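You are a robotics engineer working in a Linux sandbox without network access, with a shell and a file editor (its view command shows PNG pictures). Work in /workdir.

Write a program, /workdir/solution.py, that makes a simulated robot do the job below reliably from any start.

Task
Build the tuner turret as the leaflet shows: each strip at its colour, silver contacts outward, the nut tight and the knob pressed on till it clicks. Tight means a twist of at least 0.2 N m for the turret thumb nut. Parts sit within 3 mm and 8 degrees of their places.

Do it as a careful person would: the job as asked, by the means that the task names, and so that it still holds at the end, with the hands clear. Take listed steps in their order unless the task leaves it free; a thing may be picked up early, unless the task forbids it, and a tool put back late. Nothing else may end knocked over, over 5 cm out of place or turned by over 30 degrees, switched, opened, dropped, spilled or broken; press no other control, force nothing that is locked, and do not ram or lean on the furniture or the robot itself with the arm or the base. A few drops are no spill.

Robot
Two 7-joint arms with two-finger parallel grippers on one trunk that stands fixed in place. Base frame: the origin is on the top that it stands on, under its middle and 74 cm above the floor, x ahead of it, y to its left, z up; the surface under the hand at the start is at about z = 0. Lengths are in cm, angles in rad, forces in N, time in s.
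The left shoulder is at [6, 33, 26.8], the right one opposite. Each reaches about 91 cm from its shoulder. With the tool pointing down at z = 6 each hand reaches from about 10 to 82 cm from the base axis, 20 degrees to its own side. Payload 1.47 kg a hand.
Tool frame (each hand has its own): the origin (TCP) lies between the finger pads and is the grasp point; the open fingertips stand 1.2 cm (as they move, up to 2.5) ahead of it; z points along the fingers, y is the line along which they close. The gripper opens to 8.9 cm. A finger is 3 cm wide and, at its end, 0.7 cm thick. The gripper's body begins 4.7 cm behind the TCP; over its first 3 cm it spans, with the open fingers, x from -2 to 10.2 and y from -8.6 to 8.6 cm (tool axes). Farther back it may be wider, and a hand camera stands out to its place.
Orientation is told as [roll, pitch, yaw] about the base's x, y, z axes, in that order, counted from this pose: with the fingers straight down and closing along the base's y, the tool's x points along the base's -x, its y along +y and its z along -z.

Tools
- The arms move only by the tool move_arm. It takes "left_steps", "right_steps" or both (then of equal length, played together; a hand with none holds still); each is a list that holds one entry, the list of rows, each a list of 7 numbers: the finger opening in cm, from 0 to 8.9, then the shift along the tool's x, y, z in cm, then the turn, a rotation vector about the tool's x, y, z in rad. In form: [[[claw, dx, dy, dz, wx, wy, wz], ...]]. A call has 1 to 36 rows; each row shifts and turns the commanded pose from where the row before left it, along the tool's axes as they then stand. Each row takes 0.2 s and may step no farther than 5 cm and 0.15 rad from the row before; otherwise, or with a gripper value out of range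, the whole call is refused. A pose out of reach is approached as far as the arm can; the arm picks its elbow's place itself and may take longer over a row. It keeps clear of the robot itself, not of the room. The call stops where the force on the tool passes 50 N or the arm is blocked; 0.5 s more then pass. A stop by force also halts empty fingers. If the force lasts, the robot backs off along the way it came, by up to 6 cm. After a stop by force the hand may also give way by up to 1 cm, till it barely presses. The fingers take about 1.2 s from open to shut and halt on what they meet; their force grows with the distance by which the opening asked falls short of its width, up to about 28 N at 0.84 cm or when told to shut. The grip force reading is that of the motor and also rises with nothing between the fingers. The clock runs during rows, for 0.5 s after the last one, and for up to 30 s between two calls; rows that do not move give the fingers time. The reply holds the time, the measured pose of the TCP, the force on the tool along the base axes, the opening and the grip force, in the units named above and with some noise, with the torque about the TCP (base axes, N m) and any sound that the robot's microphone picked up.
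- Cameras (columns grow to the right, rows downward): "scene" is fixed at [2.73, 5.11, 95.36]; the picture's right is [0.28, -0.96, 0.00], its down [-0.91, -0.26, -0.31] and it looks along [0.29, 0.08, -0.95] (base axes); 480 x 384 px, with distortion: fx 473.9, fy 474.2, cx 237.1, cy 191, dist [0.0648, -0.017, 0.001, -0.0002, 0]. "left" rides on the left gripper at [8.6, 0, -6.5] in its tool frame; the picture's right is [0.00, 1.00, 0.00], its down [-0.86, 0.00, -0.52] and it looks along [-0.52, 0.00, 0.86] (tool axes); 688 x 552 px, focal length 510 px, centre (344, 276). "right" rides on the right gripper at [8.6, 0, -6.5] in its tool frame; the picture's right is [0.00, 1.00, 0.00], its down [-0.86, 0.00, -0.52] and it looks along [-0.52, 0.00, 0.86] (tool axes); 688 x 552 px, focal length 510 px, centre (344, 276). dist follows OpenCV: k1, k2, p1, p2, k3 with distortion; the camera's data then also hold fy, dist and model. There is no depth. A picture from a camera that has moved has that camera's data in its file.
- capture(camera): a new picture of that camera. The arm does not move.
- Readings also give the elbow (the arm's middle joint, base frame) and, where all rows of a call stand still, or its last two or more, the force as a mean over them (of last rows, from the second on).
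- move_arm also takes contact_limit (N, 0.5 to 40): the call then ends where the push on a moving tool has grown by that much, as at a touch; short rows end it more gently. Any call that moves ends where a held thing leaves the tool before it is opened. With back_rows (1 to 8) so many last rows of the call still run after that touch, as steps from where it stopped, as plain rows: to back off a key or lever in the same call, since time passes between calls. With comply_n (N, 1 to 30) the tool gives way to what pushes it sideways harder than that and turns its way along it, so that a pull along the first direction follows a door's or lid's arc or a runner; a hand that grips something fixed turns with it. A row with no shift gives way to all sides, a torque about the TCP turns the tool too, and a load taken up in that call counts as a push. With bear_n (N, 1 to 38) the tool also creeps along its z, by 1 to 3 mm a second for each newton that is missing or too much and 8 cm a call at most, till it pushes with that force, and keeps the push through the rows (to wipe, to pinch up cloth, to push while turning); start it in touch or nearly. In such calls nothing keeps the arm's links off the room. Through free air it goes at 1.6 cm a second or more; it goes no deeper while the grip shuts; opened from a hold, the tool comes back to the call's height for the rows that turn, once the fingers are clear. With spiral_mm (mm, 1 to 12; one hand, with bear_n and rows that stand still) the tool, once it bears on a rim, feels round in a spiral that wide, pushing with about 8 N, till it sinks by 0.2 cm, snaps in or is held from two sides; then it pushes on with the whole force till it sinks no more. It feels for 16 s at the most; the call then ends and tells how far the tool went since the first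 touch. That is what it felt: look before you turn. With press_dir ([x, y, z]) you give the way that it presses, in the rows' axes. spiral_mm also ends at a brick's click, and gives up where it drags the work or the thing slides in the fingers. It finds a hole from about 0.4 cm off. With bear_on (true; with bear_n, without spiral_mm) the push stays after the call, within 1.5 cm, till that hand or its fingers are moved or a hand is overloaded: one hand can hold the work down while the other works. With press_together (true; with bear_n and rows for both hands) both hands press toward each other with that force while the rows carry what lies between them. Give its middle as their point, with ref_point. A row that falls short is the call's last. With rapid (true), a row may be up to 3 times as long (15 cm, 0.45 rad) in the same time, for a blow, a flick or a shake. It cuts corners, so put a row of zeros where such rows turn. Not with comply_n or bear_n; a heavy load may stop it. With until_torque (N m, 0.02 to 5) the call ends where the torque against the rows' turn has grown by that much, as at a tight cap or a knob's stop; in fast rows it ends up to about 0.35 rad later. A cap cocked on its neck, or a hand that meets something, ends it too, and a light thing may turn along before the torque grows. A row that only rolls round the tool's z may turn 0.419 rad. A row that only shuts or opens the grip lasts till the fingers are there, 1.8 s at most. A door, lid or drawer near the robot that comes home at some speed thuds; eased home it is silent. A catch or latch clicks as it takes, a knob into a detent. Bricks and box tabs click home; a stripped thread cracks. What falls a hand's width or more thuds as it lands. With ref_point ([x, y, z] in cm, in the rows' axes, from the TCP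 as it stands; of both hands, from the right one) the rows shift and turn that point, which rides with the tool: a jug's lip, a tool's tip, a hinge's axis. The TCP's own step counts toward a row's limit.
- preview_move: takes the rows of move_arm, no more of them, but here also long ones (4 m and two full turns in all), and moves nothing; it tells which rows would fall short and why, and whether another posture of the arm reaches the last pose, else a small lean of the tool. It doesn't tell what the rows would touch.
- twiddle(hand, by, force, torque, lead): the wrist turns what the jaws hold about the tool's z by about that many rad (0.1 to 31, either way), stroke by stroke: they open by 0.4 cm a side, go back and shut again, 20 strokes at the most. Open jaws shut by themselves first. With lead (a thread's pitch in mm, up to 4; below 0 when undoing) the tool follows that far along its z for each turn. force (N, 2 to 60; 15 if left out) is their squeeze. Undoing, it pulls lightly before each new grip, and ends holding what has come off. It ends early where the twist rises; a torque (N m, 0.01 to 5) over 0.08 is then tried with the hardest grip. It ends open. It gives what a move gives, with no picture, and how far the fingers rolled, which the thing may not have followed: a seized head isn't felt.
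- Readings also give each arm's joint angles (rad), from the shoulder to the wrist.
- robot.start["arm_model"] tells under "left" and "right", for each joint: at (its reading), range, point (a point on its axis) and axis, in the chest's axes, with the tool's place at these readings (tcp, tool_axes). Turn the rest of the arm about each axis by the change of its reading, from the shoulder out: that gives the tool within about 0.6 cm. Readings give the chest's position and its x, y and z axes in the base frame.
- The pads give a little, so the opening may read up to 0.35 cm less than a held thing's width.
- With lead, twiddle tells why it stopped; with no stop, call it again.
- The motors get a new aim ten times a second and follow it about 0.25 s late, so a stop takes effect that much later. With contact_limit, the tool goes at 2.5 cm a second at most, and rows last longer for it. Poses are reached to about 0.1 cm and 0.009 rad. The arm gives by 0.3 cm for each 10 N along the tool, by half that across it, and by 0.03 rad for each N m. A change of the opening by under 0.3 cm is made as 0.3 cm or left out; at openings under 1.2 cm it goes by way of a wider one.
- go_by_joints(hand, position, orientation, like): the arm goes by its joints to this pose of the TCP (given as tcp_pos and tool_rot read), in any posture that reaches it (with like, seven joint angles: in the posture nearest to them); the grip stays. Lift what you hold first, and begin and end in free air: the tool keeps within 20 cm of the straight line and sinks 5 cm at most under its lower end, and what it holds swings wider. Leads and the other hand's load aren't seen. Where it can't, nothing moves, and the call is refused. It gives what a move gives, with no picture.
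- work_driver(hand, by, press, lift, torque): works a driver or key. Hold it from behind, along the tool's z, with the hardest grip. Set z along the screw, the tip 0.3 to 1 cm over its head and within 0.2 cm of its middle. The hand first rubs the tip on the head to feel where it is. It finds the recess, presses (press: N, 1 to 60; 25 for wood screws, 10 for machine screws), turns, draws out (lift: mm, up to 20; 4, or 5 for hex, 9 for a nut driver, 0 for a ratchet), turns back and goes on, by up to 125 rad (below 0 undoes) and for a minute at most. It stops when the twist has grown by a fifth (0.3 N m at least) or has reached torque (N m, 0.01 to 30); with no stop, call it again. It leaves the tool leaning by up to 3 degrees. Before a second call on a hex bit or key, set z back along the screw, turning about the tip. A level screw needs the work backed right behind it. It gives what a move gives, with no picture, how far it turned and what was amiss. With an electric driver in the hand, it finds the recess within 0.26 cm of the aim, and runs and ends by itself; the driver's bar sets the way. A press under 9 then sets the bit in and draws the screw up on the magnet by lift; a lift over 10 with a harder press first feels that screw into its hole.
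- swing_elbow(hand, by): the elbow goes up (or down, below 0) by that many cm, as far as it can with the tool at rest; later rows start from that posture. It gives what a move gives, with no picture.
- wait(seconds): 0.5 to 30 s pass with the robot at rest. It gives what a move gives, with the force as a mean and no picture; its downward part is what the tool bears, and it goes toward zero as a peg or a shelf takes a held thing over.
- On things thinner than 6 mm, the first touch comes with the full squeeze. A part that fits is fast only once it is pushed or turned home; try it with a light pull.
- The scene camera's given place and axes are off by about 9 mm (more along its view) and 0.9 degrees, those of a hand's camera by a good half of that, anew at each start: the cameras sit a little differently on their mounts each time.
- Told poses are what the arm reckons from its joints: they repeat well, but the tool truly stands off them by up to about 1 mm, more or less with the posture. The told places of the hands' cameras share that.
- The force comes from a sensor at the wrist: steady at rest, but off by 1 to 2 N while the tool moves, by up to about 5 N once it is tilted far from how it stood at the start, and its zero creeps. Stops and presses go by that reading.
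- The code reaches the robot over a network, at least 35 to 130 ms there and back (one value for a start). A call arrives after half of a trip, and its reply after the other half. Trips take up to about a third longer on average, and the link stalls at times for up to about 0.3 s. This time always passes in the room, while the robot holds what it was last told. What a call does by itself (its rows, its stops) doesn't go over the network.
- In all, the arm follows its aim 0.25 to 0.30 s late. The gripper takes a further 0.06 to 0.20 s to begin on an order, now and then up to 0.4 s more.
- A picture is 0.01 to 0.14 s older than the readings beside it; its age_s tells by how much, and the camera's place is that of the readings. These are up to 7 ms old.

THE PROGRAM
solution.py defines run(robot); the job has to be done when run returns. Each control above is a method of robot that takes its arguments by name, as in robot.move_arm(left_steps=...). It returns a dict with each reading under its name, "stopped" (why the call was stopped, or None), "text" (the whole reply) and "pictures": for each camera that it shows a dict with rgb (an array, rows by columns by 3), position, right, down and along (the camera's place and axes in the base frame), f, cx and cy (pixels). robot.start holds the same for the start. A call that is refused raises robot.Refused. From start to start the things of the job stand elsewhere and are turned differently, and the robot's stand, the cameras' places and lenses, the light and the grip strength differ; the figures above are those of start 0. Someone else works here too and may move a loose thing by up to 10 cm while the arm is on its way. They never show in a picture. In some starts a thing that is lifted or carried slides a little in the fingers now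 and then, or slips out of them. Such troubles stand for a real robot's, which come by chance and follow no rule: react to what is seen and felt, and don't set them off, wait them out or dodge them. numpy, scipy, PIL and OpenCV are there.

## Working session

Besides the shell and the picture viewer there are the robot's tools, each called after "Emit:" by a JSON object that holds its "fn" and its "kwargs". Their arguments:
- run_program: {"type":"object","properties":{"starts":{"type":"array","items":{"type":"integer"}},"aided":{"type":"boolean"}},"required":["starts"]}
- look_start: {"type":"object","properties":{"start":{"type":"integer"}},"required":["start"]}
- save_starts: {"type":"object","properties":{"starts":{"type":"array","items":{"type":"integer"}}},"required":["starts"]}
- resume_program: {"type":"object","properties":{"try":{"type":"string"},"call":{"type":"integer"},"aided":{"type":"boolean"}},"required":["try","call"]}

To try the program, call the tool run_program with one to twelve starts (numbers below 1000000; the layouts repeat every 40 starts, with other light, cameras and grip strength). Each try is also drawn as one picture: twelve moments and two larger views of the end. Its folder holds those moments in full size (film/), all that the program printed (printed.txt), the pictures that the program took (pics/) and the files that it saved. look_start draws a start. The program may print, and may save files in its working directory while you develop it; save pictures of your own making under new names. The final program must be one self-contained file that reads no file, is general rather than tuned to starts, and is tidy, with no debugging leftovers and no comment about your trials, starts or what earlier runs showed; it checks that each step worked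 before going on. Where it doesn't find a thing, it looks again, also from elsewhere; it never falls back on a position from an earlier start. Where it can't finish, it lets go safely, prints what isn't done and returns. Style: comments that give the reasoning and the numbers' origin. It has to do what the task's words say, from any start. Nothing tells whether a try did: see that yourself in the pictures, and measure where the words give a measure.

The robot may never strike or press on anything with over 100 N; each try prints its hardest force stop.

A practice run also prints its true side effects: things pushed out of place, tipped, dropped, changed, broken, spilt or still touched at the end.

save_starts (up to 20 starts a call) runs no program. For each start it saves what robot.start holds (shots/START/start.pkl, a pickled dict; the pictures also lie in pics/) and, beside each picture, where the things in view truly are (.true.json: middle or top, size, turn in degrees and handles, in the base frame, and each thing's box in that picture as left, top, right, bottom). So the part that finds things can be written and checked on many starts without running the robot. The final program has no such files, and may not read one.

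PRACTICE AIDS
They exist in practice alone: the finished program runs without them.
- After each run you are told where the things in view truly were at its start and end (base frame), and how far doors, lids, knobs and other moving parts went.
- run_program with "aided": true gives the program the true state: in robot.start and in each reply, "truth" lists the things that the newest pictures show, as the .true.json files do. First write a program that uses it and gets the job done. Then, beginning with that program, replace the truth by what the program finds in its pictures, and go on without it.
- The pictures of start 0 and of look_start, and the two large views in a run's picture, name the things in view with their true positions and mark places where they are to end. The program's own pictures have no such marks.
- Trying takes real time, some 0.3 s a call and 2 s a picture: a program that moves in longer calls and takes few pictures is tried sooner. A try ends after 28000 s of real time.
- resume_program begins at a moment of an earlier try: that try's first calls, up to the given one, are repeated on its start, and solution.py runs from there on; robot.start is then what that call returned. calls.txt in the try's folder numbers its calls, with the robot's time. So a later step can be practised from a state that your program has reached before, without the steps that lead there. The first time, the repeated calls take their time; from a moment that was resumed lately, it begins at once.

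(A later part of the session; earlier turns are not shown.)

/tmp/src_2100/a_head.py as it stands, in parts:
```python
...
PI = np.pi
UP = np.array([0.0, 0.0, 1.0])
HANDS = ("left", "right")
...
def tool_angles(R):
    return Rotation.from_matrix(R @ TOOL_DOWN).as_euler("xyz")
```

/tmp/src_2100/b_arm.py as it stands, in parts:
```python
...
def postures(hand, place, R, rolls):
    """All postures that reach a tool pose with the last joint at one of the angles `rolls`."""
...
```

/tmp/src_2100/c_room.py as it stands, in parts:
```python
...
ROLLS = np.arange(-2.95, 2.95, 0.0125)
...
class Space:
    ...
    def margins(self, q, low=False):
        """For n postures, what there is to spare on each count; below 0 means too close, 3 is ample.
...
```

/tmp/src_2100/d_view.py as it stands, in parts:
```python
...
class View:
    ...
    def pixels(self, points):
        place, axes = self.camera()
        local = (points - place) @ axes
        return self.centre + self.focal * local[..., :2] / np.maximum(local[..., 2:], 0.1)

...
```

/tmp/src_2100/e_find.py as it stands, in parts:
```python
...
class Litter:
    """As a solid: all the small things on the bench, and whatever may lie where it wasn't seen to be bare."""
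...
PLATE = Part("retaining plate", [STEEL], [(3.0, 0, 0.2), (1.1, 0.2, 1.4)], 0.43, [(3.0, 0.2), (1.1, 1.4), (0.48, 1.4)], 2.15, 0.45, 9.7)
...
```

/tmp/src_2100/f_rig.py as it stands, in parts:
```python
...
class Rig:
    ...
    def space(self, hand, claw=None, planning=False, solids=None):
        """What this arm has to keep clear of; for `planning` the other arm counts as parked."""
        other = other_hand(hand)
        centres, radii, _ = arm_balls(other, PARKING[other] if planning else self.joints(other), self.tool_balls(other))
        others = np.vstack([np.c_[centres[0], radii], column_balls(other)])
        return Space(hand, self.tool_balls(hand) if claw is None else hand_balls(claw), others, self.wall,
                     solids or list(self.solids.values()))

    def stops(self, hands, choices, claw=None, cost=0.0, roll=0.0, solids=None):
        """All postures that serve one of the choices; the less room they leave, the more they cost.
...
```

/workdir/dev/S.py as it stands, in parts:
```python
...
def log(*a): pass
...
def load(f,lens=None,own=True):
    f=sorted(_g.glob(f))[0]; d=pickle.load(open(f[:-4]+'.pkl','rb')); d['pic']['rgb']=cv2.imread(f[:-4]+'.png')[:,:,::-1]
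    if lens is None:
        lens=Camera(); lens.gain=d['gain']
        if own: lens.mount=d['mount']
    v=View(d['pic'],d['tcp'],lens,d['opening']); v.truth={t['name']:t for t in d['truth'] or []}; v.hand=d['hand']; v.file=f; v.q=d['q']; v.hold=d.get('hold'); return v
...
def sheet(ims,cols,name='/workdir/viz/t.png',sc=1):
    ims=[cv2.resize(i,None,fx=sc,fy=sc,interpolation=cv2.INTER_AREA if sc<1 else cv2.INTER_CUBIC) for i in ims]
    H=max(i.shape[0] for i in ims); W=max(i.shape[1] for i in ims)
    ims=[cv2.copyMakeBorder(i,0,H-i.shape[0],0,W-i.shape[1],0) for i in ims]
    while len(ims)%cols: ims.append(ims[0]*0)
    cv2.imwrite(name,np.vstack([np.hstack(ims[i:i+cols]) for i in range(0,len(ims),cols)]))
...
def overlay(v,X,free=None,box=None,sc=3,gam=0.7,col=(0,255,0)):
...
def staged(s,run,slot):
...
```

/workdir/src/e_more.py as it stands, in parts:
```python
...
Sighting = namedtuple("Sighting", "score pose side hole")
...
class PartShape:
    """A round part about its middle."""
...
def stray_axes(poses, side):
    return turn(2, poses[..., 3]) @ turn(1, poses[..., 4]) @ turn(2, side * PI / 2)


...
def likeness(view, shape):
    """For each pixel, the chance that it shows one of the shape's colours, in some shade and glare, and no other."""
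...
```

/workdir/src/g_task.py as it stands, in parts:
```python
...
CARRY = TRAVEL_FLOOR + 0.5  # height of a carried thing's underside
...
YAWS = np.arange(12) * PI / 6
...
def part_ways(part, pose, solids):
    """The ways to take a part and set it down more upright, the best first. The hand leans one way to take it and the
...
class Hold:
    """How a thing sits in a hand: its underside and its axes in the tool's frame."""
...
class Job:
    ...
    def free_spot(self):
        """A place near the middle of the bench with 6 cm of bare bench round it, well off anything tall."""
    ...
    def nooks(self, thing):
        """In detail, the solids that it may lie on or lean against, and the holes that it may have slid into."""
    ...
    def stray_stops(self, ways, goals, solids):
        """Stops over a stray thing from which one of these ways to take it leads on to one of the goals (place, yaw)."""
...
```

```bash
cd /workdir && cat src/f_rig.py
```

```text
# ---------------------------------------------------------------------------------------------
# The robot, with its commanded poses and what is known of the room.
# ---------------------------------------------------------------------------------------------

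# An idle arm stands tall with its hand high in front; the left one leans away from the wall.
PARKING = {"left": np.array([-1.57, 0.25, 1.4, 0.7, 0.0, 1.3, 0.0]),
           "right": np.array([-0.1, -0.4, 0.0, 1.3, 0.0, 1.8, 0.0])}
LEG = np.array([0.45] * 6 + [1.0])      # over longer legs the robot may pick another posture than the one asked for
STILL = [0.0] * 6
AWKWARD = 4.0               # the cost of a tight posture or of turning the wrist over; plain moves cost 1 to 3

# A posture in which an arm may arrive at a pose; `choice` tells the caller which of its wishes that is.
Stop = namedtuple("Stop", "cost hand posture pose choice")


class Trouble(Exception):
    """A step didn't work out."""


class Setback(Trouble):
    """A step failed in a way that a new look and a new try may mend."""


class Slip(Setback):
    """A held thing is gone; `place` is where its underside was due by then."""

    def __init__(self, thing, place, how="slipped out of the fingers"):
        super().__init__(f"the {thing.name} {how}")
        self.place = place


def toil(start, goal):
    """The cost of going from one posture to others. Turning the wrist over swings the hand wide."""
    return norm((goal - start) * JOINT_WEIGHT) + AWKWARD * (goal[..., 5] * start[5] < 0)


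class Rig:
    def __init__(self, robot):
        self.robot, self.now = robot, robot.start
        self.aim = {hand: self.pose(hand) for hand in HANDS}
        self.claw = {hand: min(8.9, self.opening(hand)) for hand in HANDS}
        self.holds = {}                     # what each hand carries
        self.lens = {hand: Camera() for hand in HANDS}
        self.parked = set()
        self.shunned = []                   # stops from which the hand didn't get down to a thing
        self.busy = "left"                  # the hand that travelled last
        self.way_up = UP                    # and the way by which it has to leave the work, for 1 cm up
        self.wall = None
        # Until the leaflet is found, all the room in which it may stand counts as taken.
        self.solids = {"leaflet": Solid((75, 0), LEAFLET_TOP, half=(38, 150), lean=0.4, gap=1.0)}

    def pose(self, hand):
        roll, pitch, yaw = self.now[hand + "_tool_rot"]
        return np.array(self.now[hand + "_tcp_pos"], float), tool_axes(yaw, pitch, roll)

    def joints(self, hand):
        return np.array(self.now[hand + "_joint angles"]) * SIGN[hand]

    def opening(self, hand):
        return self.now[hand + "_opening"]

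    def call(self, control, **arguments):
        """Works one of the robot's controls, and notices when a held thing is gone."""
        self.now = getattr(self.robot, control)(**arguments)
        for hand, hold in list(self.holds.items()):
            if self.opening(hand) < hold.thing.width - 0.5:
                del self.holds[hand]
                self.aim[hand] = self.pose(hand)
                raise Slip(hold.thing, hold.underside(self.pose(hand)))
        return self.now

    def view(self, hand, picture):
        return View(picture, self.pose(hand)[0], self.lens[hand], self.opening(hand))

    def look(self, hand):
        """A picture, taken once the arm has settled so that the pose read belongs to it."""
        self.call("wait", seconds=0.5)
        reply = self.robot.capture(camera=hand)
        keep(self, hand, reply)
        return self.view(hand, reply["pictures"][hand])

    # ----- Straight moves -----

    def rows(self, hand, rows, **options):
        """Plays rows and keeps track of the commanded pose, from which the next rows count."""
        self.parked.discard(hand)
        self.claw[hand] = rows[-1][0]
        reply = self.call("move_arm", **{hand + "_steps": [[[float(v) for v in row] for row in rows]]}, **options)
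        place, R = self.aim[hand]
        for row in rows:
            place, R = place + R @ row[1:4], R @ rotation(row[4:])
        self.aim[hand] = place, R
        if reply["stopped"] or "bear_n" in options or norm(self.pose(hand)[0] - place) > 0.5:
            self.aim[hand] = self.pose(hand)
        return reply

    def glide(self, hand, place, R=None, claw=None, step=3.0, **options):
        """Moves the tool along a straight line, in rows of `step` cm at most."""
        start, axes = self.aim[hand]
        shift = np.asarray(place, float) - start
        spin = np.zeros(3) if R is None else rotation_vector(axes.T @ R)
        count = int(np.clip(np.ceil(max(norm(shift) / step, norm(spin) / 0.12)), 1, 36))
        claw = self.claw[hand] if claw is None else claw
        return self.rows(hand, [[claw, *((axes @ rotation(spin * k / count)).T @ shift / count), *(spin / count)]
                                for k in range(count)], **options)

    def rise(self, hand):
        """Takes the hand up to where it and its load may travel."""
        place, R = self.aim[hand]
        balls = self.tool_balls(hand)
        lift = TRAVEL_FLOOR + 0.6 - (place[2] + balls[:, :3] @ R[2] - balls[:, 3]).min()
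        if lift > 2.5:
            self.glide(hand, place + 2 * self.way_up, step=1.0)     # gently while it is between other things
        if lift > 0.3:
            self.glide(hand, place + lift * self.way_up)
        self.way_up = UP

    def swivel(self, hand, angle):
        """Rolls the hand by this much, to the side with more room."""
        rolls = np.array([angle, -angle])
        spare = self.space(hand).margins(self.joints(hand) + rolls[:, None] * np.eye(7)[6], low=True).min(1)
        self.glide(hand, self.aim[hand][0], self.aim[hand][1] @ turn(2, rolls[spare.argmax()]))

    def grip(self, hand, claw):
        self.rows(hand, [[claw, *STILL]])
        return self.opening(hand)

    # ----- Ways through free air -----

    def tool_balls(self, hand):
        balls = hand_balls(min(8.9, self.opening(hand)))
        return np.vstack([balls, self.holds[hand].balls()]) if hand in self.holds else balls

    def space(self, hand, claw=None, planning=False, solids=None):
        """What this arm has to keep clear of; for `planning` the other arm counts as parked."""
        other = other_hand(hand)
        centres, radii, _ = arm_balls(other, PARKING[other] if planning else self.joints(other), self.tool_balls(other))
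        others = np.vstack([np.c_[centres[0], radii], column_balls(other)])
        return Space(hand, self.tool_balls(hand) if claw is None else hand_balls(claw), others, self.wall,
                     solids or list(self.solids.values()))

    def stops(self, hands, choices, claw=None, cost=0.0, roll=0.0, solids=None):
        """All postures that serve one of the choices; the less room they leave, the more they cost.

        Each choice is a list of tool poses: where to arrive, then where to go on to in straight lines."""
        found = []
        for hand in hands:
            space = self.space(hand, claw, True, solids)
            found += [Stop(cost + 0.4 * max(0, 3 - spare) + AWKWARD * (spare < 0.7), hand, q, poses[0], choice)
                      for choice, poses in choices.items() for q, spare in zip(*space.options(poses, roll)) if spare >= 0]
        return [stop._replace(cost=stop.cost + AWKWARD * sum(
            other.hand == stop.hand and norm(other.posture - stop.posture) < 0.9 for other in self.shunned)) for stop in found]

    def travel(self, tiers, claw=None):
        """Takes a hand to the best stop that it can get to, and returns that stop or None.

        `tiers` yields lists of stops; a later one is only worked out if nothing good came before."""
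        def effort(stop):
            share = 1.0 if stop.hand in self.holds else 0.6
            return stop.cost + share * toil(self.joints(stop.hand), stop.posture) + (other_hand(stop.hand) not in self.parked)

        def wrist(stop):
            return stop.pose[0] + stop.pose[1] @ [0, 0, -WRIST[2]]

        stops, tries = [], 20
        for tier in chain(tiers, [None]):
            stops += tier or []
            while stops and tries:
                stop = min(stops, key=effort)
                if tier is not None and stop.cost >= AWKWARD:
                    break
                self.park(other_hand(stop.hand))
                if claw is not None and abs(claw - self.claw[stop.hand]) > 0.01:
                    self.grip(stop.hand, claw)
                log("travel", stop.hand, round(stop.cost, 1), round(effort(stop), 1), stop.posture)
                self.busy, start = stop.hand, self.joints(stop.hand)
                if self.go(stop.hand, stop.posture, stop.pose):
                    return stop
                # What bars one posture is likely to bar all that have the wrist in about the same place.
                tries -= 1
                stops = [s._replace(cost=s.cost + 1.0 * (s.hand == stop.hand and norm(wrist(s) - wrist(stop)) < 3)) for s in stops]
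                if self.now["stopped"] or norm(self.joints(stop.hand) - start) < 0.05:
                    stops = [s for s in stops if s.hand != stop.hand or norm(s.posture - stop.posture) > 0.5]
        return None

    def park(self, hand):
        for attempt in range(6):
            if hand in self.parked:
                return
            now = self.joints(hand)
            goal = np.r_[PARKING[hand][:6], np.clip(now[6], -2.5, 2.5) * (1 - attempt / 5)]
            if now[5] < 0 and attempt < 3:          # a wrist that is turned over may stay so
                goal[4:6] = 2.6 * np.sign(now[4]), -1.3
            if self.go(hand, goal, tool_pose(hand, goal)):
                self.parked.add(hand)
        if hand not in self.parked:
            raise Trouble(f"the {hand} arm can't get out of the way")

    def go(self, hand, goal, goal_pose):
        """Goes to a posture, in legs so short that the robot keeps to the planned way."""
        way = self.space(hand).route(self.joints(hand), goal)
        if way is None:
            log("no route")
            return False
        self.parked.discard(hand)
        legs = [q for a, b in zip(way, way[1:]) for q in np.linspace(a, b, int(np.abs((b - a) / LEG).max()) + 2)[1:]]
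        return all(self.leg(hand, q, goal_pose if q is legs[-1] else tool_pose(hand, q)) for q in legs)

    def leg(self, hand, q, pose, halvings=2):
        """Tells whether the arm got to this posture. A leg that is refused is often taken in halves."""
        try:
            reply = self.call("go_by_joints", hand=hand, position=pose[0].tolist(),
                              orientation=tool_angles(pose[1]).tolist(), like=(q * SIGN[hand]).tolist())
        except self.robot.Refused as refusal:
            log("refused", hand, self.joints(hand), q, refusal)
            half = (self.joints(hand) + q) / 2
            return (halvings > 0 and self.leg(hand, half, tool_pose(hand, half), halvings - 1)
                    and self.leg(hand, q, pose, halvings - 1))
        self.aim[hand] = self.pose(hand) if reply["stopped"] else pose
        log("leg", hand, "off", np.abs(self.joints(hand) - q).max().round(2), pose[0], self.space(hand).margins(self.joints(hand))[0].min().round(1))
        if reply["stopped"] and hand in self.holds:
            self.grip(hand, 0.0)            # shows whether the load is still there
        # With the wrist straight, joints 5 and 7 trade angles freely; so the links' places are compared.
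        planned, reached = arm_balls(hand, np.array([q, self.joints(hand)]), hand_balls(0))[0]
        return not reply["stopped"] and norm(reached - planned).max() < 5
```

```bash
cd /workdir && grep -n "^class Part" -A42 src/e_find.py | head -80; cat dev/S.py | head -70; grep -n "BEFORE" -B12 -A14 runs/046_start170/log.txt | sed -n 1,30p | cut -c1-170
```

```text
295:class Part(Thing):
296-    """A round part: upright cylinders (radius, low, high), the widest first, and the circles (radius, z) seen from above."""
297-
298-    def __init__(self, name, colours, body, bore, circles, width, tips, seat):
299-        super().__init__(name, max(high for _, _, high in body), body[0][0], width, tips, seat)
300-        self.colours, self.body, self.bore, self.circles = colours, body, bore, circles
301-        self.view = None        # the picture in which it was found
302-
303-
304-STEEL, BLUED, NYLON, BRASS = (170, 176, 182), (42, 44, 49), (205, 205, 205), (200, 180, 108)
305-PLATE = Part("retaining plate", [STEEL], [(3.0, 0, 0.2), (1.1, 0.2, 1.4)], 0.43, [(3.0, 0.2), (1.1, 1.4), (0.48, 1.4)], 2.15, 0.45, 9.7)
306-STAR = Part("detent star", [BLUED], [(2.0, 0, 0.25), (1.0, 0.25, 1.2)], 0.43, [(1.0, 1.2), (0.47, 1.2)], 1.85, 0.45, 11.0)
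307-COLLAR = Part("nylon collar", [NYLON], [(0.8, 0, 1.0)], 0.43, [(0.8, 1.0), (0.44, 1.0)], 1.55, 0.25, 12.2)
308-NUT = Part("thumb nut", [BRASS], [(1.28, 0.3, 1.3), (0.8, 0, 0.3)], 0.4, [(1.28, 1.3), (0.44, 1.3)], 2.6, 0.5, 13.2)
309-KNOB = Part("knob", [COLOURS["black"], BRASS], [(1.9, 0, 0.2), (1.42, 0.2, 2.0)], 0.0, [(1.9, 0.1), (1.12, 2.0)], 2.9, 0.7, 14.8)
310-PARTS = [PLATE, STAR, COLLAR, NUT, KNOB]
311-
312-
313-def toothiness(view, place):
314-    """How strongly the outline round this place on the bench has the star's twelve teeth."""
315-    points = np.array([circle(radius, 0.15, 144)[0] for radius in (1.92, 2.0, 2.08)]) + place
316-    return abs(np.fft.rfft(view.sample(view.pixels(points), view.bench).mean(0))[12]) / 72
317-
318-
319-def match_part(view, part, place):
320-    """Slides the part's outline over the bench near `place`: the best score (up to 1) and where."""
321-    step, centre = 0.07, at_height(place, 0)
322-    near, eye = grid(part.radius + 1.2, step) + centre, view.camera()[0]
323-    slack = 0.22 if part is STAR else 0.06 + norm(eye - centre) / view.focal / 2
324-    inner, outer, around = (hidden(near, eye, centre, [(r + more, low, high) for r, low, high in part.body])
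325-                            for more in (-slack, slack, slack + 0.45))
326-    inner &= ~hidden(near, eye, centre, [(part.bore + 0.1, 0, part.height)]) if part.radius > 1 and part.bore else True
327-    rim = inner & ~hidden(near, eye, centre, [(r - slack - 0.3, low, high) for r, low, high in part.body])
328-    pixels = view.pixels(grid(part.radius + 1.9, step) + centre)
329-    bench = np.where(view.shows(pixels), view.sample(pixels, view.bench), 0.5).astype(np.float32)
330-    in_rim, in_core, beside = (cv2.matchTemplate(bench, np.float32(mask / max(mask.sum(), 1)), cv2.TM_CCORR)
331-                               for mask in (rim, inner, around & ~outer))
332-    scores = beside - in_rim - 2 * in_core * (part is not COLLAR)
333-    peak = np.argwhere(scores > scores.max() - 0.015).mean(0)
334-    place = centre[:2] + (peak - (np.array(scores.shape) - 1) / 2) * step
335-    score, toothed = scores.max(), toothiness(view, at_height(place, 0))
336-    if part is STAR:
337-        score -= 2 * max(0, 0.3 - toothed)
import glob as _g, pickle, sys
for _f in sorted(_g.glob('/workdir/src/*.py')): exec(compile(open(_f).read(),_f,'exec'))
np.set_printoptions(precision=2,suppress=True,linewidth=200)
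def log(*a): pass
def start(s): return pickle.load(open(f'/workdir/shots/{s}/start.pkl','rb'))
def keep(*a): pass
def load(f,lens=None,own=True):
    f=sorted(_g.glob(f))[0]; d=pickle.load(open(f[:-4]+'.pkl','rb')); d['pic']['rgb']=cv2.imread(f[:-4]+'.png')[:,:,::-1]
    if lens is None:
        lens=Camera(); lens.gain=d['gain']
        if own: lens.mount=d['mount']
    v=View(d['pic'],d['tcp'],lens,d['opening']); v.truth={t['name']:t for t in d['truth'] or []}; v.hand=d['hand']; v.file=f; v.q=d['q']; v.hold=d.get('hold'); return v
def show(v,gam=0.8): return np.ascontiguousarray((255*np.clip(v.image[:,:,::-1]/230,0,1)**gam).astype(np.uint8))
def sheet(ims,cols,name='/workdir/viz/t.png',sc=1):
    ims=[cv2.resize(i,None,fx=sc,fy=sc,interpolation=cv2.INTER_AREA if sc<1 else cv2.INTER_CUBIC) for i in ims]
    H=max(i.shape[0] for i in ims); W=max(i.shape[1] for i in ims)
    ims=[cv2.copyMakeBorder(i,0,H-i.shape[0],0,W-i.shape[1],0) for i in ims]
    while len(ims)%cols: ims.append(ims[0]*0)
    cv2.imwrite(name,np.vstack([np.hstack(ims[i:i+cols]) for i in range(0,len(ims),cols)]))
def old(f,lens):
    f=sorted(_g.glob(f))[0]; d=pickle.load(open(f,'rb')); v=View(d,d['tcp'],lens,d['open']); v.file=f; return v
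def overlay(v,X,free=None,box=None,sc=3,gam=0.7,col=(0,255,0)):
    px=v.pixels(X); ok=v.shows(px)&(True if free is None else free); px=px[ok]
    if box is None:
        c=(px.min(0)+px.max(0))/2; h=(px.max(0)-px.min(0)).max()/2+12; box=(c[0],c[1],h)
    if sc>20: sc=sc/(2*box[2])
    n=int(round(2*box[2]*sc)); M=np.array([[sc,0,n/2-sc*box[0]],[0,sc,n/2-sc*box[1]]])
    im=cv2.warpAffine(show(v,gam),M,(n,n),flags=cv2.INTER_CUBIC)
    for p in px@M[:,:2].T+M[:,2]: cv2.circle(im,tuple(np.round(p*8).astype(int)),8,col,-1,cv2.LINE_AA,3)
    return im
def layout(s):
    L=pickle.load(open('/workdir/dev/layouts.pkl','rb'))[s%40]
    L['drum']=np.array([22. if L['drum'][0]<24.5 else 27.,round((L['wall']-48.7)/5)*5+3,PI]); return L
class Fake:
    class Refused(Exception): pass
    def __init__(s,k): s.start=start(k)
def tag(*a): pass
def compare(*a): pass
GRID={c:(x,y) for x,row in zip((-5,0,5),(('purple','pink','green','brown'),('black','yellow','white','red'),('orange','grey','teal','blue'))) for y,c in zip((-6,-2,2,6),row)}
def offline(s):
    L=layout(s); job=Job(Fake(s%40)); rig=job.rig; rig.wall=L['wall']; job.drum=L['drum']; T=L['T']
    rig.solids=dict(n=Solid(job.drum[:2]+[40,-100],LEAFLET_TOP,half=(46,50)),spindle=Solid(job.drum,SPINDLE_TOP,radius=0.3,gap=0.0),drum=Solid(job.drum,9.7,radius=4.5))
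    rig.claw={'left':3,'right':3}
    for hand in HANDS:
        st=rig.stops([hand],{k:[(at_height(job.drum,21.5)+2*heading(yaw),tool_axes(yaw))] for k,yaw in enumerate(YAWS)},6.0)
        if len({s.choice for s in st if s.cost<AWKWARD})>=4: job.drums[hand]=job.drum
    t=T['yellow channel strip']; yaw=np.radians(t['yaw']-90); c=np.array(t['centre'])-turn(2,yaw)@[*GRID['yellow'],3.4]; job.block=np.r_[c[:2],yaw]
    rig.solids['block']=Solid(c,HEAD_TOP,half=BLOCK_HALF,yaw=yaw)
    for th in job.strips:
        th.place=c+turn(2,yaw)@[*GRID[STRIPS[th.slot]],0]; th.yaw=yaw
        t=T.get(STRIPS[th.slot]+' channel strip'); assert t is None or norm(th.place[:2]-t['centre'][:2])<0.4,(th.name,th.place,t)
    for th in PARTS:
        t=[t for n,t in T.items() if th.name.split()[-1] in n]; th.place=at_height(t[0]['centre'],0) if t else None
    return job
def compare_stray(*a): pass
def staged(s,run,slot):
    job=offline(s); rig=job.rig
    job.views=[load(f) for f in sorted(_g.glob(f'/workdir/runs/{run}/v*_survey.pkl'))]
    rig.solids.update({f"leaflet {k}": s for k,s in enumerate(find_leaflets(*bench_map(job.views)))})
    job.place_drum(job.drum); job.sockets=[int(norm((SOCKETS@turn(2,job.block[2]).T+at_height(job.block,0)-t.place)[:,:2]).argmin()) for t in job.strips]
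    for p in PARTS:
        if p.place is None: p.place=np.array([0,-60.,0])
    job.done=job.strips[:slot]
    return job
616-leg right off 0.05 [40.18  2.9  25.15] 0.4
617-leg right off 0.02 [39.99 -5.97 24.22] 4.7
618-leg right off 0.02 [ 37.77 -13.83  23.42] 3.3
619-picture v079_right_dropretaining
620-travel right 0.0 0.6 [ 2.58  0.69 -1.65  1.92  0.55  1.36 -1.46]
621-leg right off 0.01 [35.44 -6.44 22.73] 4.8
622-leg right off 0.03 [31.07  1.76 22.65] 4.7
623-leg right off 0.05 [23.97 10.07 23.42] 4.2
624-picture v080_right_dropretaining
625-SEEK retaining plate 3 [32.35, -1.02, 0.7] 2
626-stray tries [(1.71, 0, [32.33, -0.98, 0.7, -0.13, 3.14], False), (1.04, 0, [29.13, 0.51, 3.0, 5.59, 1.57], False), (1.02, 0, [28.44, 0.65, 3.21, 0.4, 0.39], False)]
627-STRAY retaining plate score 1.71 side 0 hole False [32.33 -0.98  0.7  -0.13  3.14] err [0.03 0.02 0.  ] tilt 180 180
628:BEFORE ([32.3, -1.0, 0.7], 180) drum [22.01  2.99  3.15]
629-  move_arm right t=934.4 p=[23.98, 10.07, 23.42] F=[0.1, -0.1, 0.8] o=0.0  
630-travel right 0.0 0.1 [ 2.45  0.63 -1.78  2.1   0.46  1.34 -1.12]
631-leg right off 0.01 [33.63 -2.71 21.75] 4.5
632-rake right (np.float64(4.71238898038469), np.float64(4.71238898038469)) [ 3.46 -2.    0.  ]
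633-  move_arm right t=938.7 p=[33.59, -2.69, 9.75] F=[0.2, 0.1, 0.9] o=0.0  
634-  move_arm right t=945.2 p=[33.64, -2.68, 4.09] F=[-0.1, 0.3, 1.6] o=0.0 {'contact_limit': 3} ["stopped in row 30 (right hand): the force on the tool changed by as mu
635-  move_arm right t=949.1 p=[37.17, -4.63, 3.2] F=[0.3, 0.0, 0.8] o=0.0 {'bear_n': 4} 
636-  move_arm right t=950.2 p=[37.16, -4.64, 5.14] F=[0.0, 0.2, 1.0] o=0.0  
637-  move_arm right t=952.0 p=[37.06, -4.64, 20.55] F=[0.2, 0.1, 0.7] o=0.0  
638-picture v081_right_dropretaining
639-AFTER ([32.3, -1.0, 0.7], 180)
640-  move_arm right t=955.6 p=[37.06, -4.63, 20.5] F=[0.2, 0.0, 0.7] o=8.84  
641-travel right 0.0 0.7 [ 2.58  0.9  -2.2   2.09  0.59  1.77  2.43]
642-leg right off 0.0 [35.42 -5.95 22.83] 5.1
--
791-travel right 0.0 0.2 [ 0.98 -0.06 -0.12  2.14 -0.13  0.96  0.8 ]
792-leg right off 0.02 [37.2  -0.65 22.85] 4.4
```

```bash
cd /workdir && cat src/c_room.py
```

```text
# ---------------------------------------------------------------------------------------------
# The room and the ways through it. The robot keeps clear of itself but not of the room, and its
# left elbow works a hand's width from a wall, so every posture and every way is checked here.
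# ---------------------------------------------------------------------------------------------

MAST_BALLS = np.array(_balls(0, ((0, 0, 0), (0, 0, 2), 5.2), ((0, 0, 7), (0, 0, 7), 4.0),
                             ((-9, 0, 11), (3.5, 0, 11), 3.0), ((-1, 0, 14), (-16, 0, 72), 2.6),
                             ((-12, 0, 80), (-12, 0, 80), 10.0)))[:, 1:]
TRAVEL_FLOOR = 17.5         # between places all of the hand stays above the 16.2 cm spindle
# The back wall stands 66 cm or more ahead, and no work lies farther than 50 cm; nor any to the
# right of the right arm's elbow.
FARTHEST, RIGHTMOST = 61.0, -80.0
JOINT_WEIGHT = np.array([1.0, 1.0, 0.8, 0.8, 0.5, 0.5, 0.3])
# Under way the robot's elbow strays up to 0.1 rad from the plan; the first counts of Space.margins allow for that.
UNDER_WAY = (2.5, 1.5, 0.0, 0.0, 1.0, 1.5, 0.8)
ROLLS = np.arange(-2.95, 2.95, 0.0125)


class Solid:
    """An upright box with rounded corners, from which the arms keep `gap` cm away.

    `lean` tips it backward by that much for each cm up."""

    def __init__(self, place, top, radius=0.0, half=(0.0, 0.0), yaw=0.0, lean=0.0, gap=0.3):
        self.place, self.top, self.radius, self.gap = at_height(place, 0), top, radius, gap
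        self.half, self.axes, self.lean = np.array(half), turn(2, yaw), lean

    def distance(self, points):
        local = (points - self.place) @ self.axes
        local[..., 0] -= self.lean * local[..., 2]
        outside = np.abs(local[..., :2]) - self.half
        aside = norm(np.maximum(outside, 0)) + np.minimum(outside.max(-1), 0) - self.radius
        aside /= np.hypot(1, self.lean)
        above = local[..., 2] - self.top
        return np.where((aside > 0) & (above > 0), np.hypot(aside, above), np.maximum(aside, above))


def column_balls(hand):
    """The column that an arm stands on, its foot and the sockets at its back."""
    x, y, _ = SHOULDER[hand]
    return np.array(_balls(0, ((x, y, 3), (x, y, 11), 5.2), ((x, y, -3), (x, y, -3), 7.5),
                           ((x - 7, y, 4), (x - 7, y, 7), 3.5)))[:, 1:]


def ball_gaps(centres, radii, others):
    """The least gap of each of n sets of balls to the fixed balls `others` (rows x, y, z, radius)."""
    square = (centres ** 2).sum(-1)[..., None] + (others[:, :3] ** 2).sum(-1) - 2 * centres @ others[:, :3].T
    return (np.sqrt(np.maximum(square, 0)) - radii[:, None] - others[:, 3]).min((1, 2))


class Space:
    """What one arm has to keep clear of while the other stands still."""

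    def __init__(self, hand, tool_balls, other_balls, wall, solids):
        self.hand, self.tool_balls, self.wall, self.solids = hand, tool_balls, wall, solids
        self.other, self.column = other_balls, column_balls(hand)
        link = np.r_[ARM_BALLS[:, 0], np.full(len(tool_balls), 6)]
        self.pairs = np.nonzero((link[None] - link[:, None] >= 3) | ((link[:, None] == 4) & (link[None] == 6)))
        # The robot refuses to bring its wrist within about 3 cm of its own upper arm, and its hand within 2.
        self.pair_gaps = np.where(link[self.pairs[0]] < 3, np.where(link[self.pairs[1]] < 6, 3.5, 2.2), 1.0)

    def margins(self, q, low=False):
        """For n postures, what there is to spare on each count; below 0 means too close, 3 is ample.

        `low` is for the straight moves down to the work, where the fingers go between things."""
        q = np.atleast_2d(q)
        centres, radii, link = arm_balls(self.hand, q, self.tool_balls)
        i, j = self.pairs
        outer = link >= 3
        bulky = outer & np.r_[np.ones(len(ARM_BALLS), bool), self.tool_balls[:, 2] < -3] if low else outer
        lowest = (centres[..., 2] - radii)[:, bulky].min(1)
        # The robot itself lifts an elbow that is less than about 16 cm over its shoulder.
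        origins = link_frames(self.hand, q)[0] - SHOULDER[self.hand]
        elbow, line = origins[:, 3], origins[:, 4] / norm(origins[:, 4])[:, None]
        along = (elbow * line).sum(1)
        highest = along * line[:, 2] + np.sqrt(np.maximum(0, (norm(elbow) ** 2 - along ** 2) * (1 - line[:, 2] ** 2)))
        to_wall = self.wall - centres[..., 1] - radii
        counts = [to_wall[:, link < 5].min(1) - 3.0, to_wall[:, link >= 5].min(1) - 1.5,
                  (np.minimum(FARTHEST - centres[..., 0], centres[..., 1] - RIGHTMOST) - radii).min(1),
                  (norm(centres[:, i] - centres[:, j]) - radii[i] - radii[j] - self.pair_gaps).min(1),
                  ball_gaps(centres[:, outer], radii[outer], np.vstack([self.column, MAST_BALLS])) - 1.0,
                  ball_gaps(centres[:, ~outer], radii[~outer], MAST_BALLS) - 2.0,
                  ball_gaps(centres, radii, self.other) - 3.7,          # the robot may refuse gaps of up to 4.4 cm
                  10 * (lowest - (1.0 if low else TRAVEL_FLOOR)),
                  15 * (np.minimum(q - JOINT_LOW, JOINT_HIGH - q).min(1) - 0.12),
                  15 * (2.6 - np.abs(q[:, 0] + q[:, 2])),       # the forearm never swings round behind the robot
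                  elbow[:, 2] - np.minimum(16.0, highest - 2.0)]
        counts += [4 * ((s.distance(centres[:, bulky]) - radii[bulky]).min(1) - s.gap) for s in self.solids]
        return np.stack(counts, 1)

    def options(self, poses, roll=0.0):
        """Postures for the first of these tool poses from which the hand can go straight on to the
        others and there turn its last joint by `roll`, with the least margin that each meets."""
        q = postures(self.hand, *poses[0], ROLLS)
        q = q[link_frames(self.hand, q)[0][:, 3, 2] > 28] if len(q) else q
        if not len(q):
            return q, np.zeros(0)
        q = q[np.unique(np.round(q / 0.2), axis=0, return_index=True)[1]]
        spare = self.margins(q).min(1)
        q, spare = q[spare > -1], spare[spare > -1]
        now = q
        for place, R in poses[1:]:
            after = postures(self.hand, place, R, ROLLS)
            if not len(after) or not len(q):
                return q[:0], spare[:0]
            # In move_arm the joints change as little as they can.
            change = norm(after[None] - now[:, None])
            now = after[change.argmin(1)]
            spare = np.minimum(spare, np.minimum(self.margins(now, low=True).min(1), 10 * (1.0 - change.min(1))))
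        for angle in np.arange(roll, 0, -0.4) if len(q) else ():
            spare = np.minimum(spare, self.margins(now + angle * np.eye(7)[6], low=True).min(1))
        return q, spare

    def route(self, start, goal):
        """Postures that lead from start to goal by straight, clear lines of the joints, or None."""
        ends = self.margins([start, goal])
        wanted = np.r_[UNDER_WAY, np.zeros(ends.shape[1] - len(UNDER_WAY))]

        def reach(a, b):
            """The last clear posture on the line from a to b."""
            q = np.linspace(a, b, int(np.abs((b - a) * JOINT_WEIGHT).max() / 0.04) + 2)
            # From a tight end the room has to grow, by 2 cm for each rad.
            grown = ends + 2.0 * np.sign(wanted) * norm((q[:, None] - [start, goal]) * JOINT_WEIGHT)[..., None]
            clear = (self.margins(q) >= np.minimum(grown.min(1), wanted) - 0.15).all(1)
            return b if clear.all() else q[max(0, clear.argmin() - 2)]

        if reach(start, goal) is goal:
            return [start, goal]
        rng = np.random.default_rng(int(1000 * abs(start.sum())))
        trees = [[[start]], [[goal]]]           # two random trees; each node is its way from the root

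        def grow(tree, aim):
            way = min(tree, key=lambda w: norm((w[-1] - aim) * JOINT_WEIGHT))
            end = reach(way[-1], aim)
            if end is aim or norm(end - way[-1]) > 0.1:
                tree.append(way + [end])
                return tree[-1]
            return way

        for attempt in range(800):
            aim = start + (goal - start) * rng.uniform() + rng.normal(size=7) * min(1.5, 0.3 + attempt / 60)
            near, far = trees[attempt % 2], trees[1 - attempt % 2]
            first = grow(near, np.clip(aim, JOINT_LOW, JOINT_HIGH))
            second = grow(far, first[-1])
            if second[-1] is first[-1]:
                break
        else:
            return None
        way = first + second[-2::-1]
        way = way[::-1] if attempt % 2 else way
        for _ in range(40):                     # cut corners
            if len(way) < 3:
                break
            i, j = np.sort(rng.choice(len(way) - 1, 2, replace=False))
            a, b = (way[k] + (way[k + 1] - way[k]) * rng.choice([0, rng.uniform(), 1]) for k in (i, j))
            if norm(b - a) > 0.05 and reach(a, b) is b:
                way = way[:i + 1] + [a, b] + way[j + 1:]
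                way = [q for k, q in enumerate(way) if k == 0 or norm(q - way[k - 1]) > 1e-9]
        short = [way[0]]
        while short[-1] is not way[-1]:         # and drop the stops that aren't needed
            k = next(k for k, q in enumerate(way) if q is short[-1])
            short.append(next((q for q in way[:k + 1:-1] if reach(short[-1], q) is q), way[k + 1]))
        return short
```

```bash
cd /workdir && cat > /tmp/p1.py <<'E'
exec(open('/workdir/dev/ds.py').read())
import time
for run,pose in (('046_start170',[32.33,-0.98,0.7,-0.13,PI]),('046_start171',[30.37,19.13,0.7,-0.88,PI]),('046_start173',[17.15,34.,1.07,8.05,2.68])):
    job=staged(int(run[-3:]),run,3)
    solids,holes=job.nooks(PLATE)
    s=Sighting(2,np.array(pose),0,None)
    ways=part_ways(PLATE,s.pose,solids); spot=job.free_spot(); litter=Litter(job.views)
    print(run,'spot',spot,'ways',len(ways),'drum',job.drum,'block',job.block)
    for w in ways[:30]:
        cost,thing,frame,tool=w
        hold=Hold(thing,'left',tool,frame)
        poses=[(tool[0]+h*UP,tool[1]) for h in np.linspace(CARRY,0,4)]
        n=[len(job.rig.stops([h],{0:poses},thing.width+1,0,solids=solids+[litter])) for h in HANDS]
        n2=[len(job.rig.stops([h],{0:poses},thing.width+1,0,solids=solids)) for h in HANDS]
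        st=job.stray_stops([w],[(spot,y) for y in YAWS],solids+[litter]) if sum(n) else []
        print(round(cost,2),thing.width,tool_angles(tool[1]),'tilt end',round(np.degrees(np.arccos(frame[1][:,2]@stray_axes(s.pose,0)[:,2]))),n,n2,len(st))
E
time python /tmp/p1.py 2>&1 | cut -c1-150
```

```text
046_start170 spot [33.2 -7.6  0. ] ways 55 drum [22.    3.    3.14] block [25.62 22.36 -3.54]
0.0 6.0 [ 0.   -0.59 -2.75] tilt end 66 [0, 0] [0, 0] 0
0.0 6.0 [ 0.   -0.59  3.01] tilt end 66 [0, 0] [0, 0] 0
0.0 6.0 [ 0.   -0.59  0.39] tilt end 66 [0, 0] [0, 0] 0
0.0 6.0 [-0.   -0.59 -0.65] tilt end 66 [0, 0] [0, 0] 0
0.0 6.0 [ 0.   -0.59 -0.13] tilt end 66 [0, 0] [0, 0] 0
0.03 6.0 [0.   1.13 0.39] tilt end 66 [0, 0] [0, 0] 0
0.03 6.0 [ 0.    1.13 -0.13] tilt end 66 [0, 0] [0, 0] 0
0.03 6.0 [0.   1.13 3.01] tilt end 66 [0, 0] [0, 0] 0
0.03 6.0 [-0.    1.13 -0.65] tilt end 66 [0, 0] [0, 0] 0
0.07 6.0 [-0.   -0.59  2.49] tilt end 66 [0, 0] [0, 0] 0
0.22 6.0 [0.   1.13 0.92] tilt end 66 [0, 0] [0, 0] 0
0.29 6.0 [ 0.    1.13 -2.75] tilt end 66 [0, 0] [0, 0] 0
0.31 6.0 [ 0.   -0.59 -2.22] tilt end 66 [0, 0] [0, 0] 0
0.39 6.0 [ 0.   -0.52  2.49] tilt end 67 [0, 0] [0, 0] 0
0.47 6.0 [ 0.   -0.52 -2.75] tilt end 69 [0, 0] [0, 0] 0
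0.47 6.0 [ 0.   -0.52  3.01] tilt end 69 [0, 0] [0, 0] 0
0.47 6.0 [ 0.   -0.52  0.39] tilt end 69 [0, 0] [0, 0] 0
0.47 6.0 [ 0.   -0.52 -0.13] tilt end 69 [0, 0] [0, 0] 0
0.47 6.0 [ 0.   -0.52 -0.65] tilt end 69 [0, 0] [0, 0] 0
0.5 6.0 [ 0.   -0.52 -2.22] tilt end 67 [0, 0] [0, 0] 0
0.55 6.0 [0.   1.13 2.49] tilt end 66 [0, 0] [0, 0] 0
0.59 6.0 [-0.    1.05  0.39] tilt end 69 [0, 0] [0, 0] 0
0.59 6.0 [ 0.    1.05 -0.13] tilt end 69 [0, 0] [0, 0] 0
0.59 6.0 [ 0.    1.05 -0.65] tilt end 69 [0, 0] [0, 0] 0
0.59 6.0 [ 0.    1.05 -2.75] tilt end 69 [0, 0] [0, 0] 0
0.59 6.0 [0.   1.05 3.01] tilt end 69 [0, 0] [0, 0] 0
0.63 6.0 [-0.    1.05  0.92] tilt end 67 [0, 0] [0, 0] 0
0.81 6.0 [ 0.   -0.59  0.92] tilt end 68 [0, 0] [0, 0] 0
0.84 6.0 [ 0.    1.13 -2.22] tilt end 66 [0, 0] [0, 0] 0
1.27 6.0 [0.   1.05 2.49] tilt end 71 [0, 0] [0, 0] 0
046_start171 spot [34.  -4.2  0. ] ways 23 drum [27.    8.    3.14] block [28.83 29.9  -3.12]
0.0 6.0 [-0.   -0.59  1.74] tilt end 66 [0, 0] [0, 0] 0
0.0 6.0 [ 0.   -0.59 -1.4 ] tilt end 66 [0, 0] [0, 0] 0
0.03 6.0 [ 0.    1.13 -1.93] tilt end 66 [0, 0] [0, 0] 0
0.03 6.0 [-0.    1.13 -1.4 ] tilt end 66 [0, 0] [0, 0] 0
0.12 6.0 [ 0.   -0.59  1.21] tilt end 66 [0, 0] [0, 0] 0
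0.38 6.0 [-0.   -0.52  1.21] tilt end 67 [0, 0] [0, 0] 0
0.47 6.0 [ 0.   -0.52  1.74] tilt end 69 [0, 0] [0, 0] 0
0.47 6.0 [ 0.   -0.52 -1.4 ] tilt end 69 [0, 0] [0, 0] 0
0.56 6.0 [ 0.    1.05 -1.93] tilt end 67 [0, 0] [0, 0] 0
0.59 6.0 [-0.    1.05 -1.4 ] tilt end 69 [0, 0] [0, 0] 0
0.71 6.0 [ 0.   -0.59 -1.93] tilt end 68 [0, 0] [0, 0] 0
1.03 6.0 [ 0.   -0.52 -1.93] tilt end 70 [0, 0] [0, 0] 0
1.31 6.0 [ 0.    0.96 -1.4 ] tilt end 72 [0, 0] [0, 0] 0
1.38 6.0 [-0.    0.96 -1.93] tilt end 72 [0, 0] [0, 0] 0
2.29 6.0 [0.   0.96 1.74] tilt end 76 [0, 0] [0, 0] 0
2.34 6.0 [-0.   -0.26  1.74] tilt end 80 [0, 0] [0, 0] 0
2.34 6.0 [ 0.   -0.26 -1.4 ] tilt end 80 [0, 0] [0, 0] 0
2.42 6.0 [ 0.   -0.26  1.21] tilt end 80 [0, 0] [0, 0] 0
2.68 6.0 [ 0.    0.79 -1.93] tilt end 81 [0, 0] [0, 0] 0
2.84 6.0 [ 0.   -0.26 -1.93] tilt end 84 [0, 0] [0, 0] 0
2.85 6.0 [ 0.    0.79 -1.4 ] tilt end 82 [0, 0] [0, 0] 0
3.15 6.0 [0.   0.79 1.74] tilt end 84 [0, 0] [0, 0] 0
3.72 6.0 [0.   0.79 1.21] tilt end 84 [0, 0] [0, 0] 0
046_start173 spot [30.  5.  0.] ways 6 drum [27.   28.    3.14] block [22.87 44.91 -3.05]
0.0 6.0 [ 0.26 -0.51 -1.03] tilt end 63 [0, 0] [0, 0] 0
0.14 6.0 [ 0.27 -0.58 -1.05] tilt end 59 [0, 0] [0, 0] 0
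0.37 6.0 [0.   0.96 1.77] tilt end 63 [0, 0] [0, 0] 0
0.88 6.0 [ 0.23 -0.26 -0.96] tilt end 65 [0, 0] [0, 0] 0
2.66 6.0 [-0.26  0.51  2.12] tilt end 76 [0, 0] [0, 0] 0
2.93 6.0 [ 0.22  0.   -0.9 ] tilt end 77 [0, 0] [0, 0] 0
real	0m51.623s
user	0m51.148s
sys	0m0.612s
```

```bash
cd /workdir && cat > /tmp/p2.py <<'E'
exec(open('/workdir/dev/ds.py').read())
run,pose=('046_start170',[32.33,-0.98,0.7,-0.13,PI])
job=staged(int(run[-3:]),run,3)
solids,holes=job.nooks(PLATE)
for k,s in enumerate(solids): print(11+k,s.place,s.top,s.radius,s.half)
s=Sighting(2,np.array(pose),0,None)
ways=part_ways(PLATE,s.pose,solids)
for w in ways[:12]+ways[-8:]:
    cost,thing,frame,tool=w
    out=[]
    for h in HANDS:
        sp=job.rig.space(h,7.0,True,solids)
        for hh,low in ((CARRY,False),(0,True)):
            q=postures(h,tool[0]+hh*UP,tool[1],ROLLS)
            if len(q):
                m=sp.margins(q,low); k=m.min(1).argmax(); out.append((h[0],hh,int(m[k].argmin()),round(float(m[k].min()),1)))
    print(round(cost,2),tool_angles(tool[1]),tool[0],out)
E
time python /tmp/p2.py 2>&1 | cut -c1-190; grep -n "def hand_balls" -A16 src/b_arm.py
```

```text
11 [ 62. -97.   0.] 30.0 0.0 [46 50]
12 [22.  3.  0.] 16.2 0.3 [0. 0.]
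13 [22.  3.  0.] 7.85 4.4 [0. 0.]
14 [25.62 22.36  0.  ] 3.0 0.0 [7.  7.8]
15 [ 58.57 -16.51   0.  ] 30.0 0.0 [15.  35.5]
16 [22.  3.  0.] 1.4 0.0 [6.8 6.8]
17 [0. 0. 0.] 7 5 [0. 0.]
18 [ 6. 33.  0.] 11 5.2 [0. 0.]
19 [ 6. 33.  0.] 1.2 7 [0. 0.]
20 [  6. -33.   0.] 11 5.2 [0. 0.]
21 [  6. -33.   0.] 1.2 7 [0. 0.]
22 [24.6 -9.7  0. ] 1.2 2.0 [0. 0.]
23 [ 28.4 -26.8   0. ] 1.0 0.8 [0. 0.]
24 [ 9.3 -5.2  0. ] 1.3 1.28 [0. 0.]
25 [  0. -60.   0.] 2.0 1.9 [0. 0.]
26 [18.7  3.   0. ] 9.6 0.0 [0.6 0.6]
27 [19.14  4.65  0.  ] 9.6 0.0 [0.6 0.6]
28 [20.35  5.86  0.  ] 9.6 0.0 [0.6 0.6]
29 [29.44 18.56  0.  ] 7.3 0.0 [0.6 0.6]
30 [18.67 18.79  0.  ] 7.3 0.0 [0.6 0.6]
31 [32.57 25.93  0.  ] 7.3 0.0 [0.6 0.6]
32 [21.8  26.15  0.  ] 7.3 0.0 [0.6 0.6]
33 [24.84 20.52  0.  ] 7.3 0.0 [0.6 0.6]
34 [27.88 14.88  0.  ] 7.3 0.0 [0.6 0.6]
35 [27.96 27.88  0.  ] 7.3 0.0 [0.6 0.6]
36 [31.   22.25  0.  ] 7.3 0.0 [0.6 0.6]
37 [20.23 22.47  0.  ] 7.3 0.0 [0.6 0.6]
0.0 [ 0.   -0.59 -2.75] [32.57 -0.88  2.75] [('l', 18.0, 3, 4.9), ('l', 0, 15, -17.9), ('r', 18.0, 3, 5.4), ('r', 0, 15, -17.9)]
0.0 [ 0.   -0.59  3.01] [32.59 -1.01  2.75] [('l', 18.0, 3, 5.2), ('l', 0, 15, -17.3), ('r', 18.0, 3, 5.1), ('r', 0, 15, -17.3)]
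0.0 [ 0.   -0.59  0.39] [32.09 -1.08  2.75] [('l', 18.0, 3, 4.5), ('l', 0, 13, -7.1), ('r', 18.0, 3, 5.4), ('r', 0, 13, -7.1)]
0.0 [-0.   -0.59 -0.65] [32.13 -0.82  2.75] [('l', 18.0, 3, 5.1), ('l', 0, 13, -15.0), ('r', 18.0, 3, 4.8), ('r', 0, 13, -15.0)]
0.0 [ 0.   -0.59 -0.13] [32.07 -0.95  2.75] [('l', 18.0, 3, 5.0), ('l', 0, 13, -17.2), ('r', 18.0, 3, 4.6), ('r', 0, 13, -17.2)]
0.03 [0.   1.13 0.39] [33.23 -0.61  2.41] [('l', 18.0, 15, -18.2), ('l', 0, 15, -54.4), ('r', 18.0, 15, -18.2), ('r', 0, 15, -54.4)]
0.03 [ 0.    1.13 -0.13] [33.29 -1.11  2.41] [('l', 18.0, 15, -18.2), ('l', 0, 15, -53.1), ('r', 18.0, 15, -18.2), ('r', 0, 15, -53.1)]
0.03 [0.   1.13 3.01] [31.37 -0.85  2.41] [('l', 18.0, 3, 4.6), ('l', 0, 13, -18.9), ('r', 18.0, 3, 4.7), ('r', 0, 13, -18.9)]
0.03 [-0.    1.13 -0.65] [33.1  -1.57  2.41] [('l', 18.0, 15, -1.6), ('l', 0, 15, -29.8), ('r', 18.0, 15, -1.6), ('r', 0, 15, -29.8)]
0.07 [-0.   -0.59  2.49] [32.84 -1.37  2.79] [('l', 18.0, 3, 5.4), ('l', 0, 15, -6.7), ('r', 18.0, 3, 4.8), ('r', 0, 15, -6.7)]
0.22 [0.   1.13 0.92] [33.13  0.06  2.57] [('l', 18.0, 15, -5.4), ('l', 0, 15, -27.1), ('r', 18.0, 15, -5.4), ('r', 0, 15, -27.1)]
0.29 [ 0.    1.13 -2.75] [31.55 -1.3   2.69] [('l', 18.0, 6, 3.4), ('l', 0, 13, -16.0), ('r', 18.0, 8, 3.6), ('r', 0, 13, -16.0)]
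2.85 [0.   0.79 0.39] [32.98 -0.71  2.86] [('l', 18.0, 8, 4.8), ('l', 0, 15, -24.2), ('r', 18.0, 8, 4.8), ('r', 0, 15, -24.2)]
2.85 [ 0.    0.79 -0.65] [32.89 -1.41  2.86] [('l', 18.0, 8, 3.7), ('l', 0, 15, -5.1), ('r', 18.0, 8, 4.8), ('r', 0, 15, -5.1)]
2.85 [ 0.    0.79 -0.13] [33.03 -1.07  2.86] [('l', 18.0, 8, 4.8), ('l', 0, 15, -23.2), ('r', 18.0, 8, 4.8), ('r', 0, 15, -23.2)]
2.85 [ 0.    0.79 -2.75] [31.68 -1.25  2.86] [('l', 18.0, 3, 4.7), ('l', 0, 13, -10.6), ('r', 18.0, 3, 4.5), ('r', 0, 13, -10.6)]
2.85 [0.   0.79 3.01] [31.63 -0.89  2.86] [('l', 18.0, 3, 4.6), ('l', 0, 12, -10.2), ('r', 18.0, 3, 4.6), ('r', 0, 12, -10.2)]
2.92 [0.   0.79 0.92] [32.82 -0.35  2.95] [('l', 18.0, 3, 4.7), ('l', 0, 15, -7.8), ('r', 18.0, 8, 2.9), ('r', 0, 15, -7.8)]
3.15 [0.   0.79 2.49] [32.08 -0.79  2.89] [('l', 18.0, 3, 4.8), ('l', 0, 13, -9.5), ('r', 18.0, 3, 4.8), ('r', 0, 13, -9.5)]
3.48 [ 0.    0.79 -2.22] [32.16 -1.2   3.28] [('l', 18.0, 3, 4.8), ('l', 0, 13, -8.7), ('r', 18.0, 3, 4.8), ('r', 0, 13, -8.7)]
98:def hand_balls(opening):
99-    """Rows of (x, y, z, radius) in the tool's frame: housing, knuckles, fingers and camera."""
100-    w = opening / 2
101-    rows = [(-3.8, 0, -11, 2.2), (8.9, 0, -6.9, 2.3), (6, 0, -9.7, 1.5)]
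102-    for s in (1, -1):
103-        rows += [(0, 2 * s, -13, 3.3), (0, 2.6 * s, -9.5, 3.0), (0, s * (w / 2 + 3), -7, 2.3),
104-                 (0, s * (w + 2.3), -4.3, 2.3), (0, s * (w + 0.7), -1.5, 1.7), (0, s * (w + 0.4), 0.9, 1.6)]
105-    return np.array(rows)
106-
107-
108-def arm_balls(hand, q, tool_balls):
109-    """Centres (n, m, 3), radii (m) and link numbers (m) of the arm with this outline of its tool."""
110-    balls = np.vstack([ARM_BALLS * [1, 1, 1 if hand == "left" else -1, 1, 1], np.c_[np.full(len(tool_balls), 6), tool_balls]])
111-    link = balls[:, 0].astype(int)
112-    origins, axes = link_frames(hand, q)
113-    return origins[:, link] + np.einsum("nmij,mj->nmi", axes[:, link], balls[:, 1:4]), balls[:, 4], link
real	0m21.125s
user	0m20.186s
sys	0m1.162s
```

```bash
cd /workdir && cat > /tmp/p3.py <<'E'
exec(open('/workdir/dev/S.py').read())
import re
ims=[]
for run,key in (('046_start170','[32.29, -0.98, 0.7] 2'),('046_start171','[29.94, 19.15, 0.7] 3'),('046_start171','[30.04, 19.25, 1.64] 3')):
    pics=[]
    for l in open(f'runs/{run}/log.txt'):
        if l.startswith('picture'): pics.append(f'runs/{run}/'+l.split()[1]+'.pkl')
        if l.startswith('SEEK') and key in l:
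            files=pics[-int(l.split()[-1]):]; t=np.array(eval(key[:-2])); break
    print(files)
    for f in (files*2)[:3]:
        v=load(f); c=v.pixels(t[None])[0]
        im=overlay(v,t[None],box=(c[0],c[1],110),sc=1.1)
        ch=likeness(v,PartShape(PLATE)); M=np.array([[1.1,0,121-1.1*c[0]],[0,1.1,121-1.1*c[1]]])
        ims+= [im,cv2.cvtColor(cv2.warpAffine((ch*255).astype(np.uint8),M,(242,242)),cv2.COLOR_GRAY2BGR)]
sheet(ims,6)
E
python /tmp/p3.py
```

```text
['runs/046_start170/v085_right_dropretaining.pkl', 'runs/046_start170/v086_right_dropretaining.pkl']
['runs/046_start171/v061_left_dropretaining.pkl', 'runs/046_start171/v062_left_dropretaining.pkl', 'runs/046_start171/v063_left_dropretaining.pkl']
['runs/046_start171/v049_left_dropretaining.pkl', 'runs/046_start171/v050_left_dropretaining.pkl', 'runs/046_start171/v051_left_dropretaining.pkl']
```

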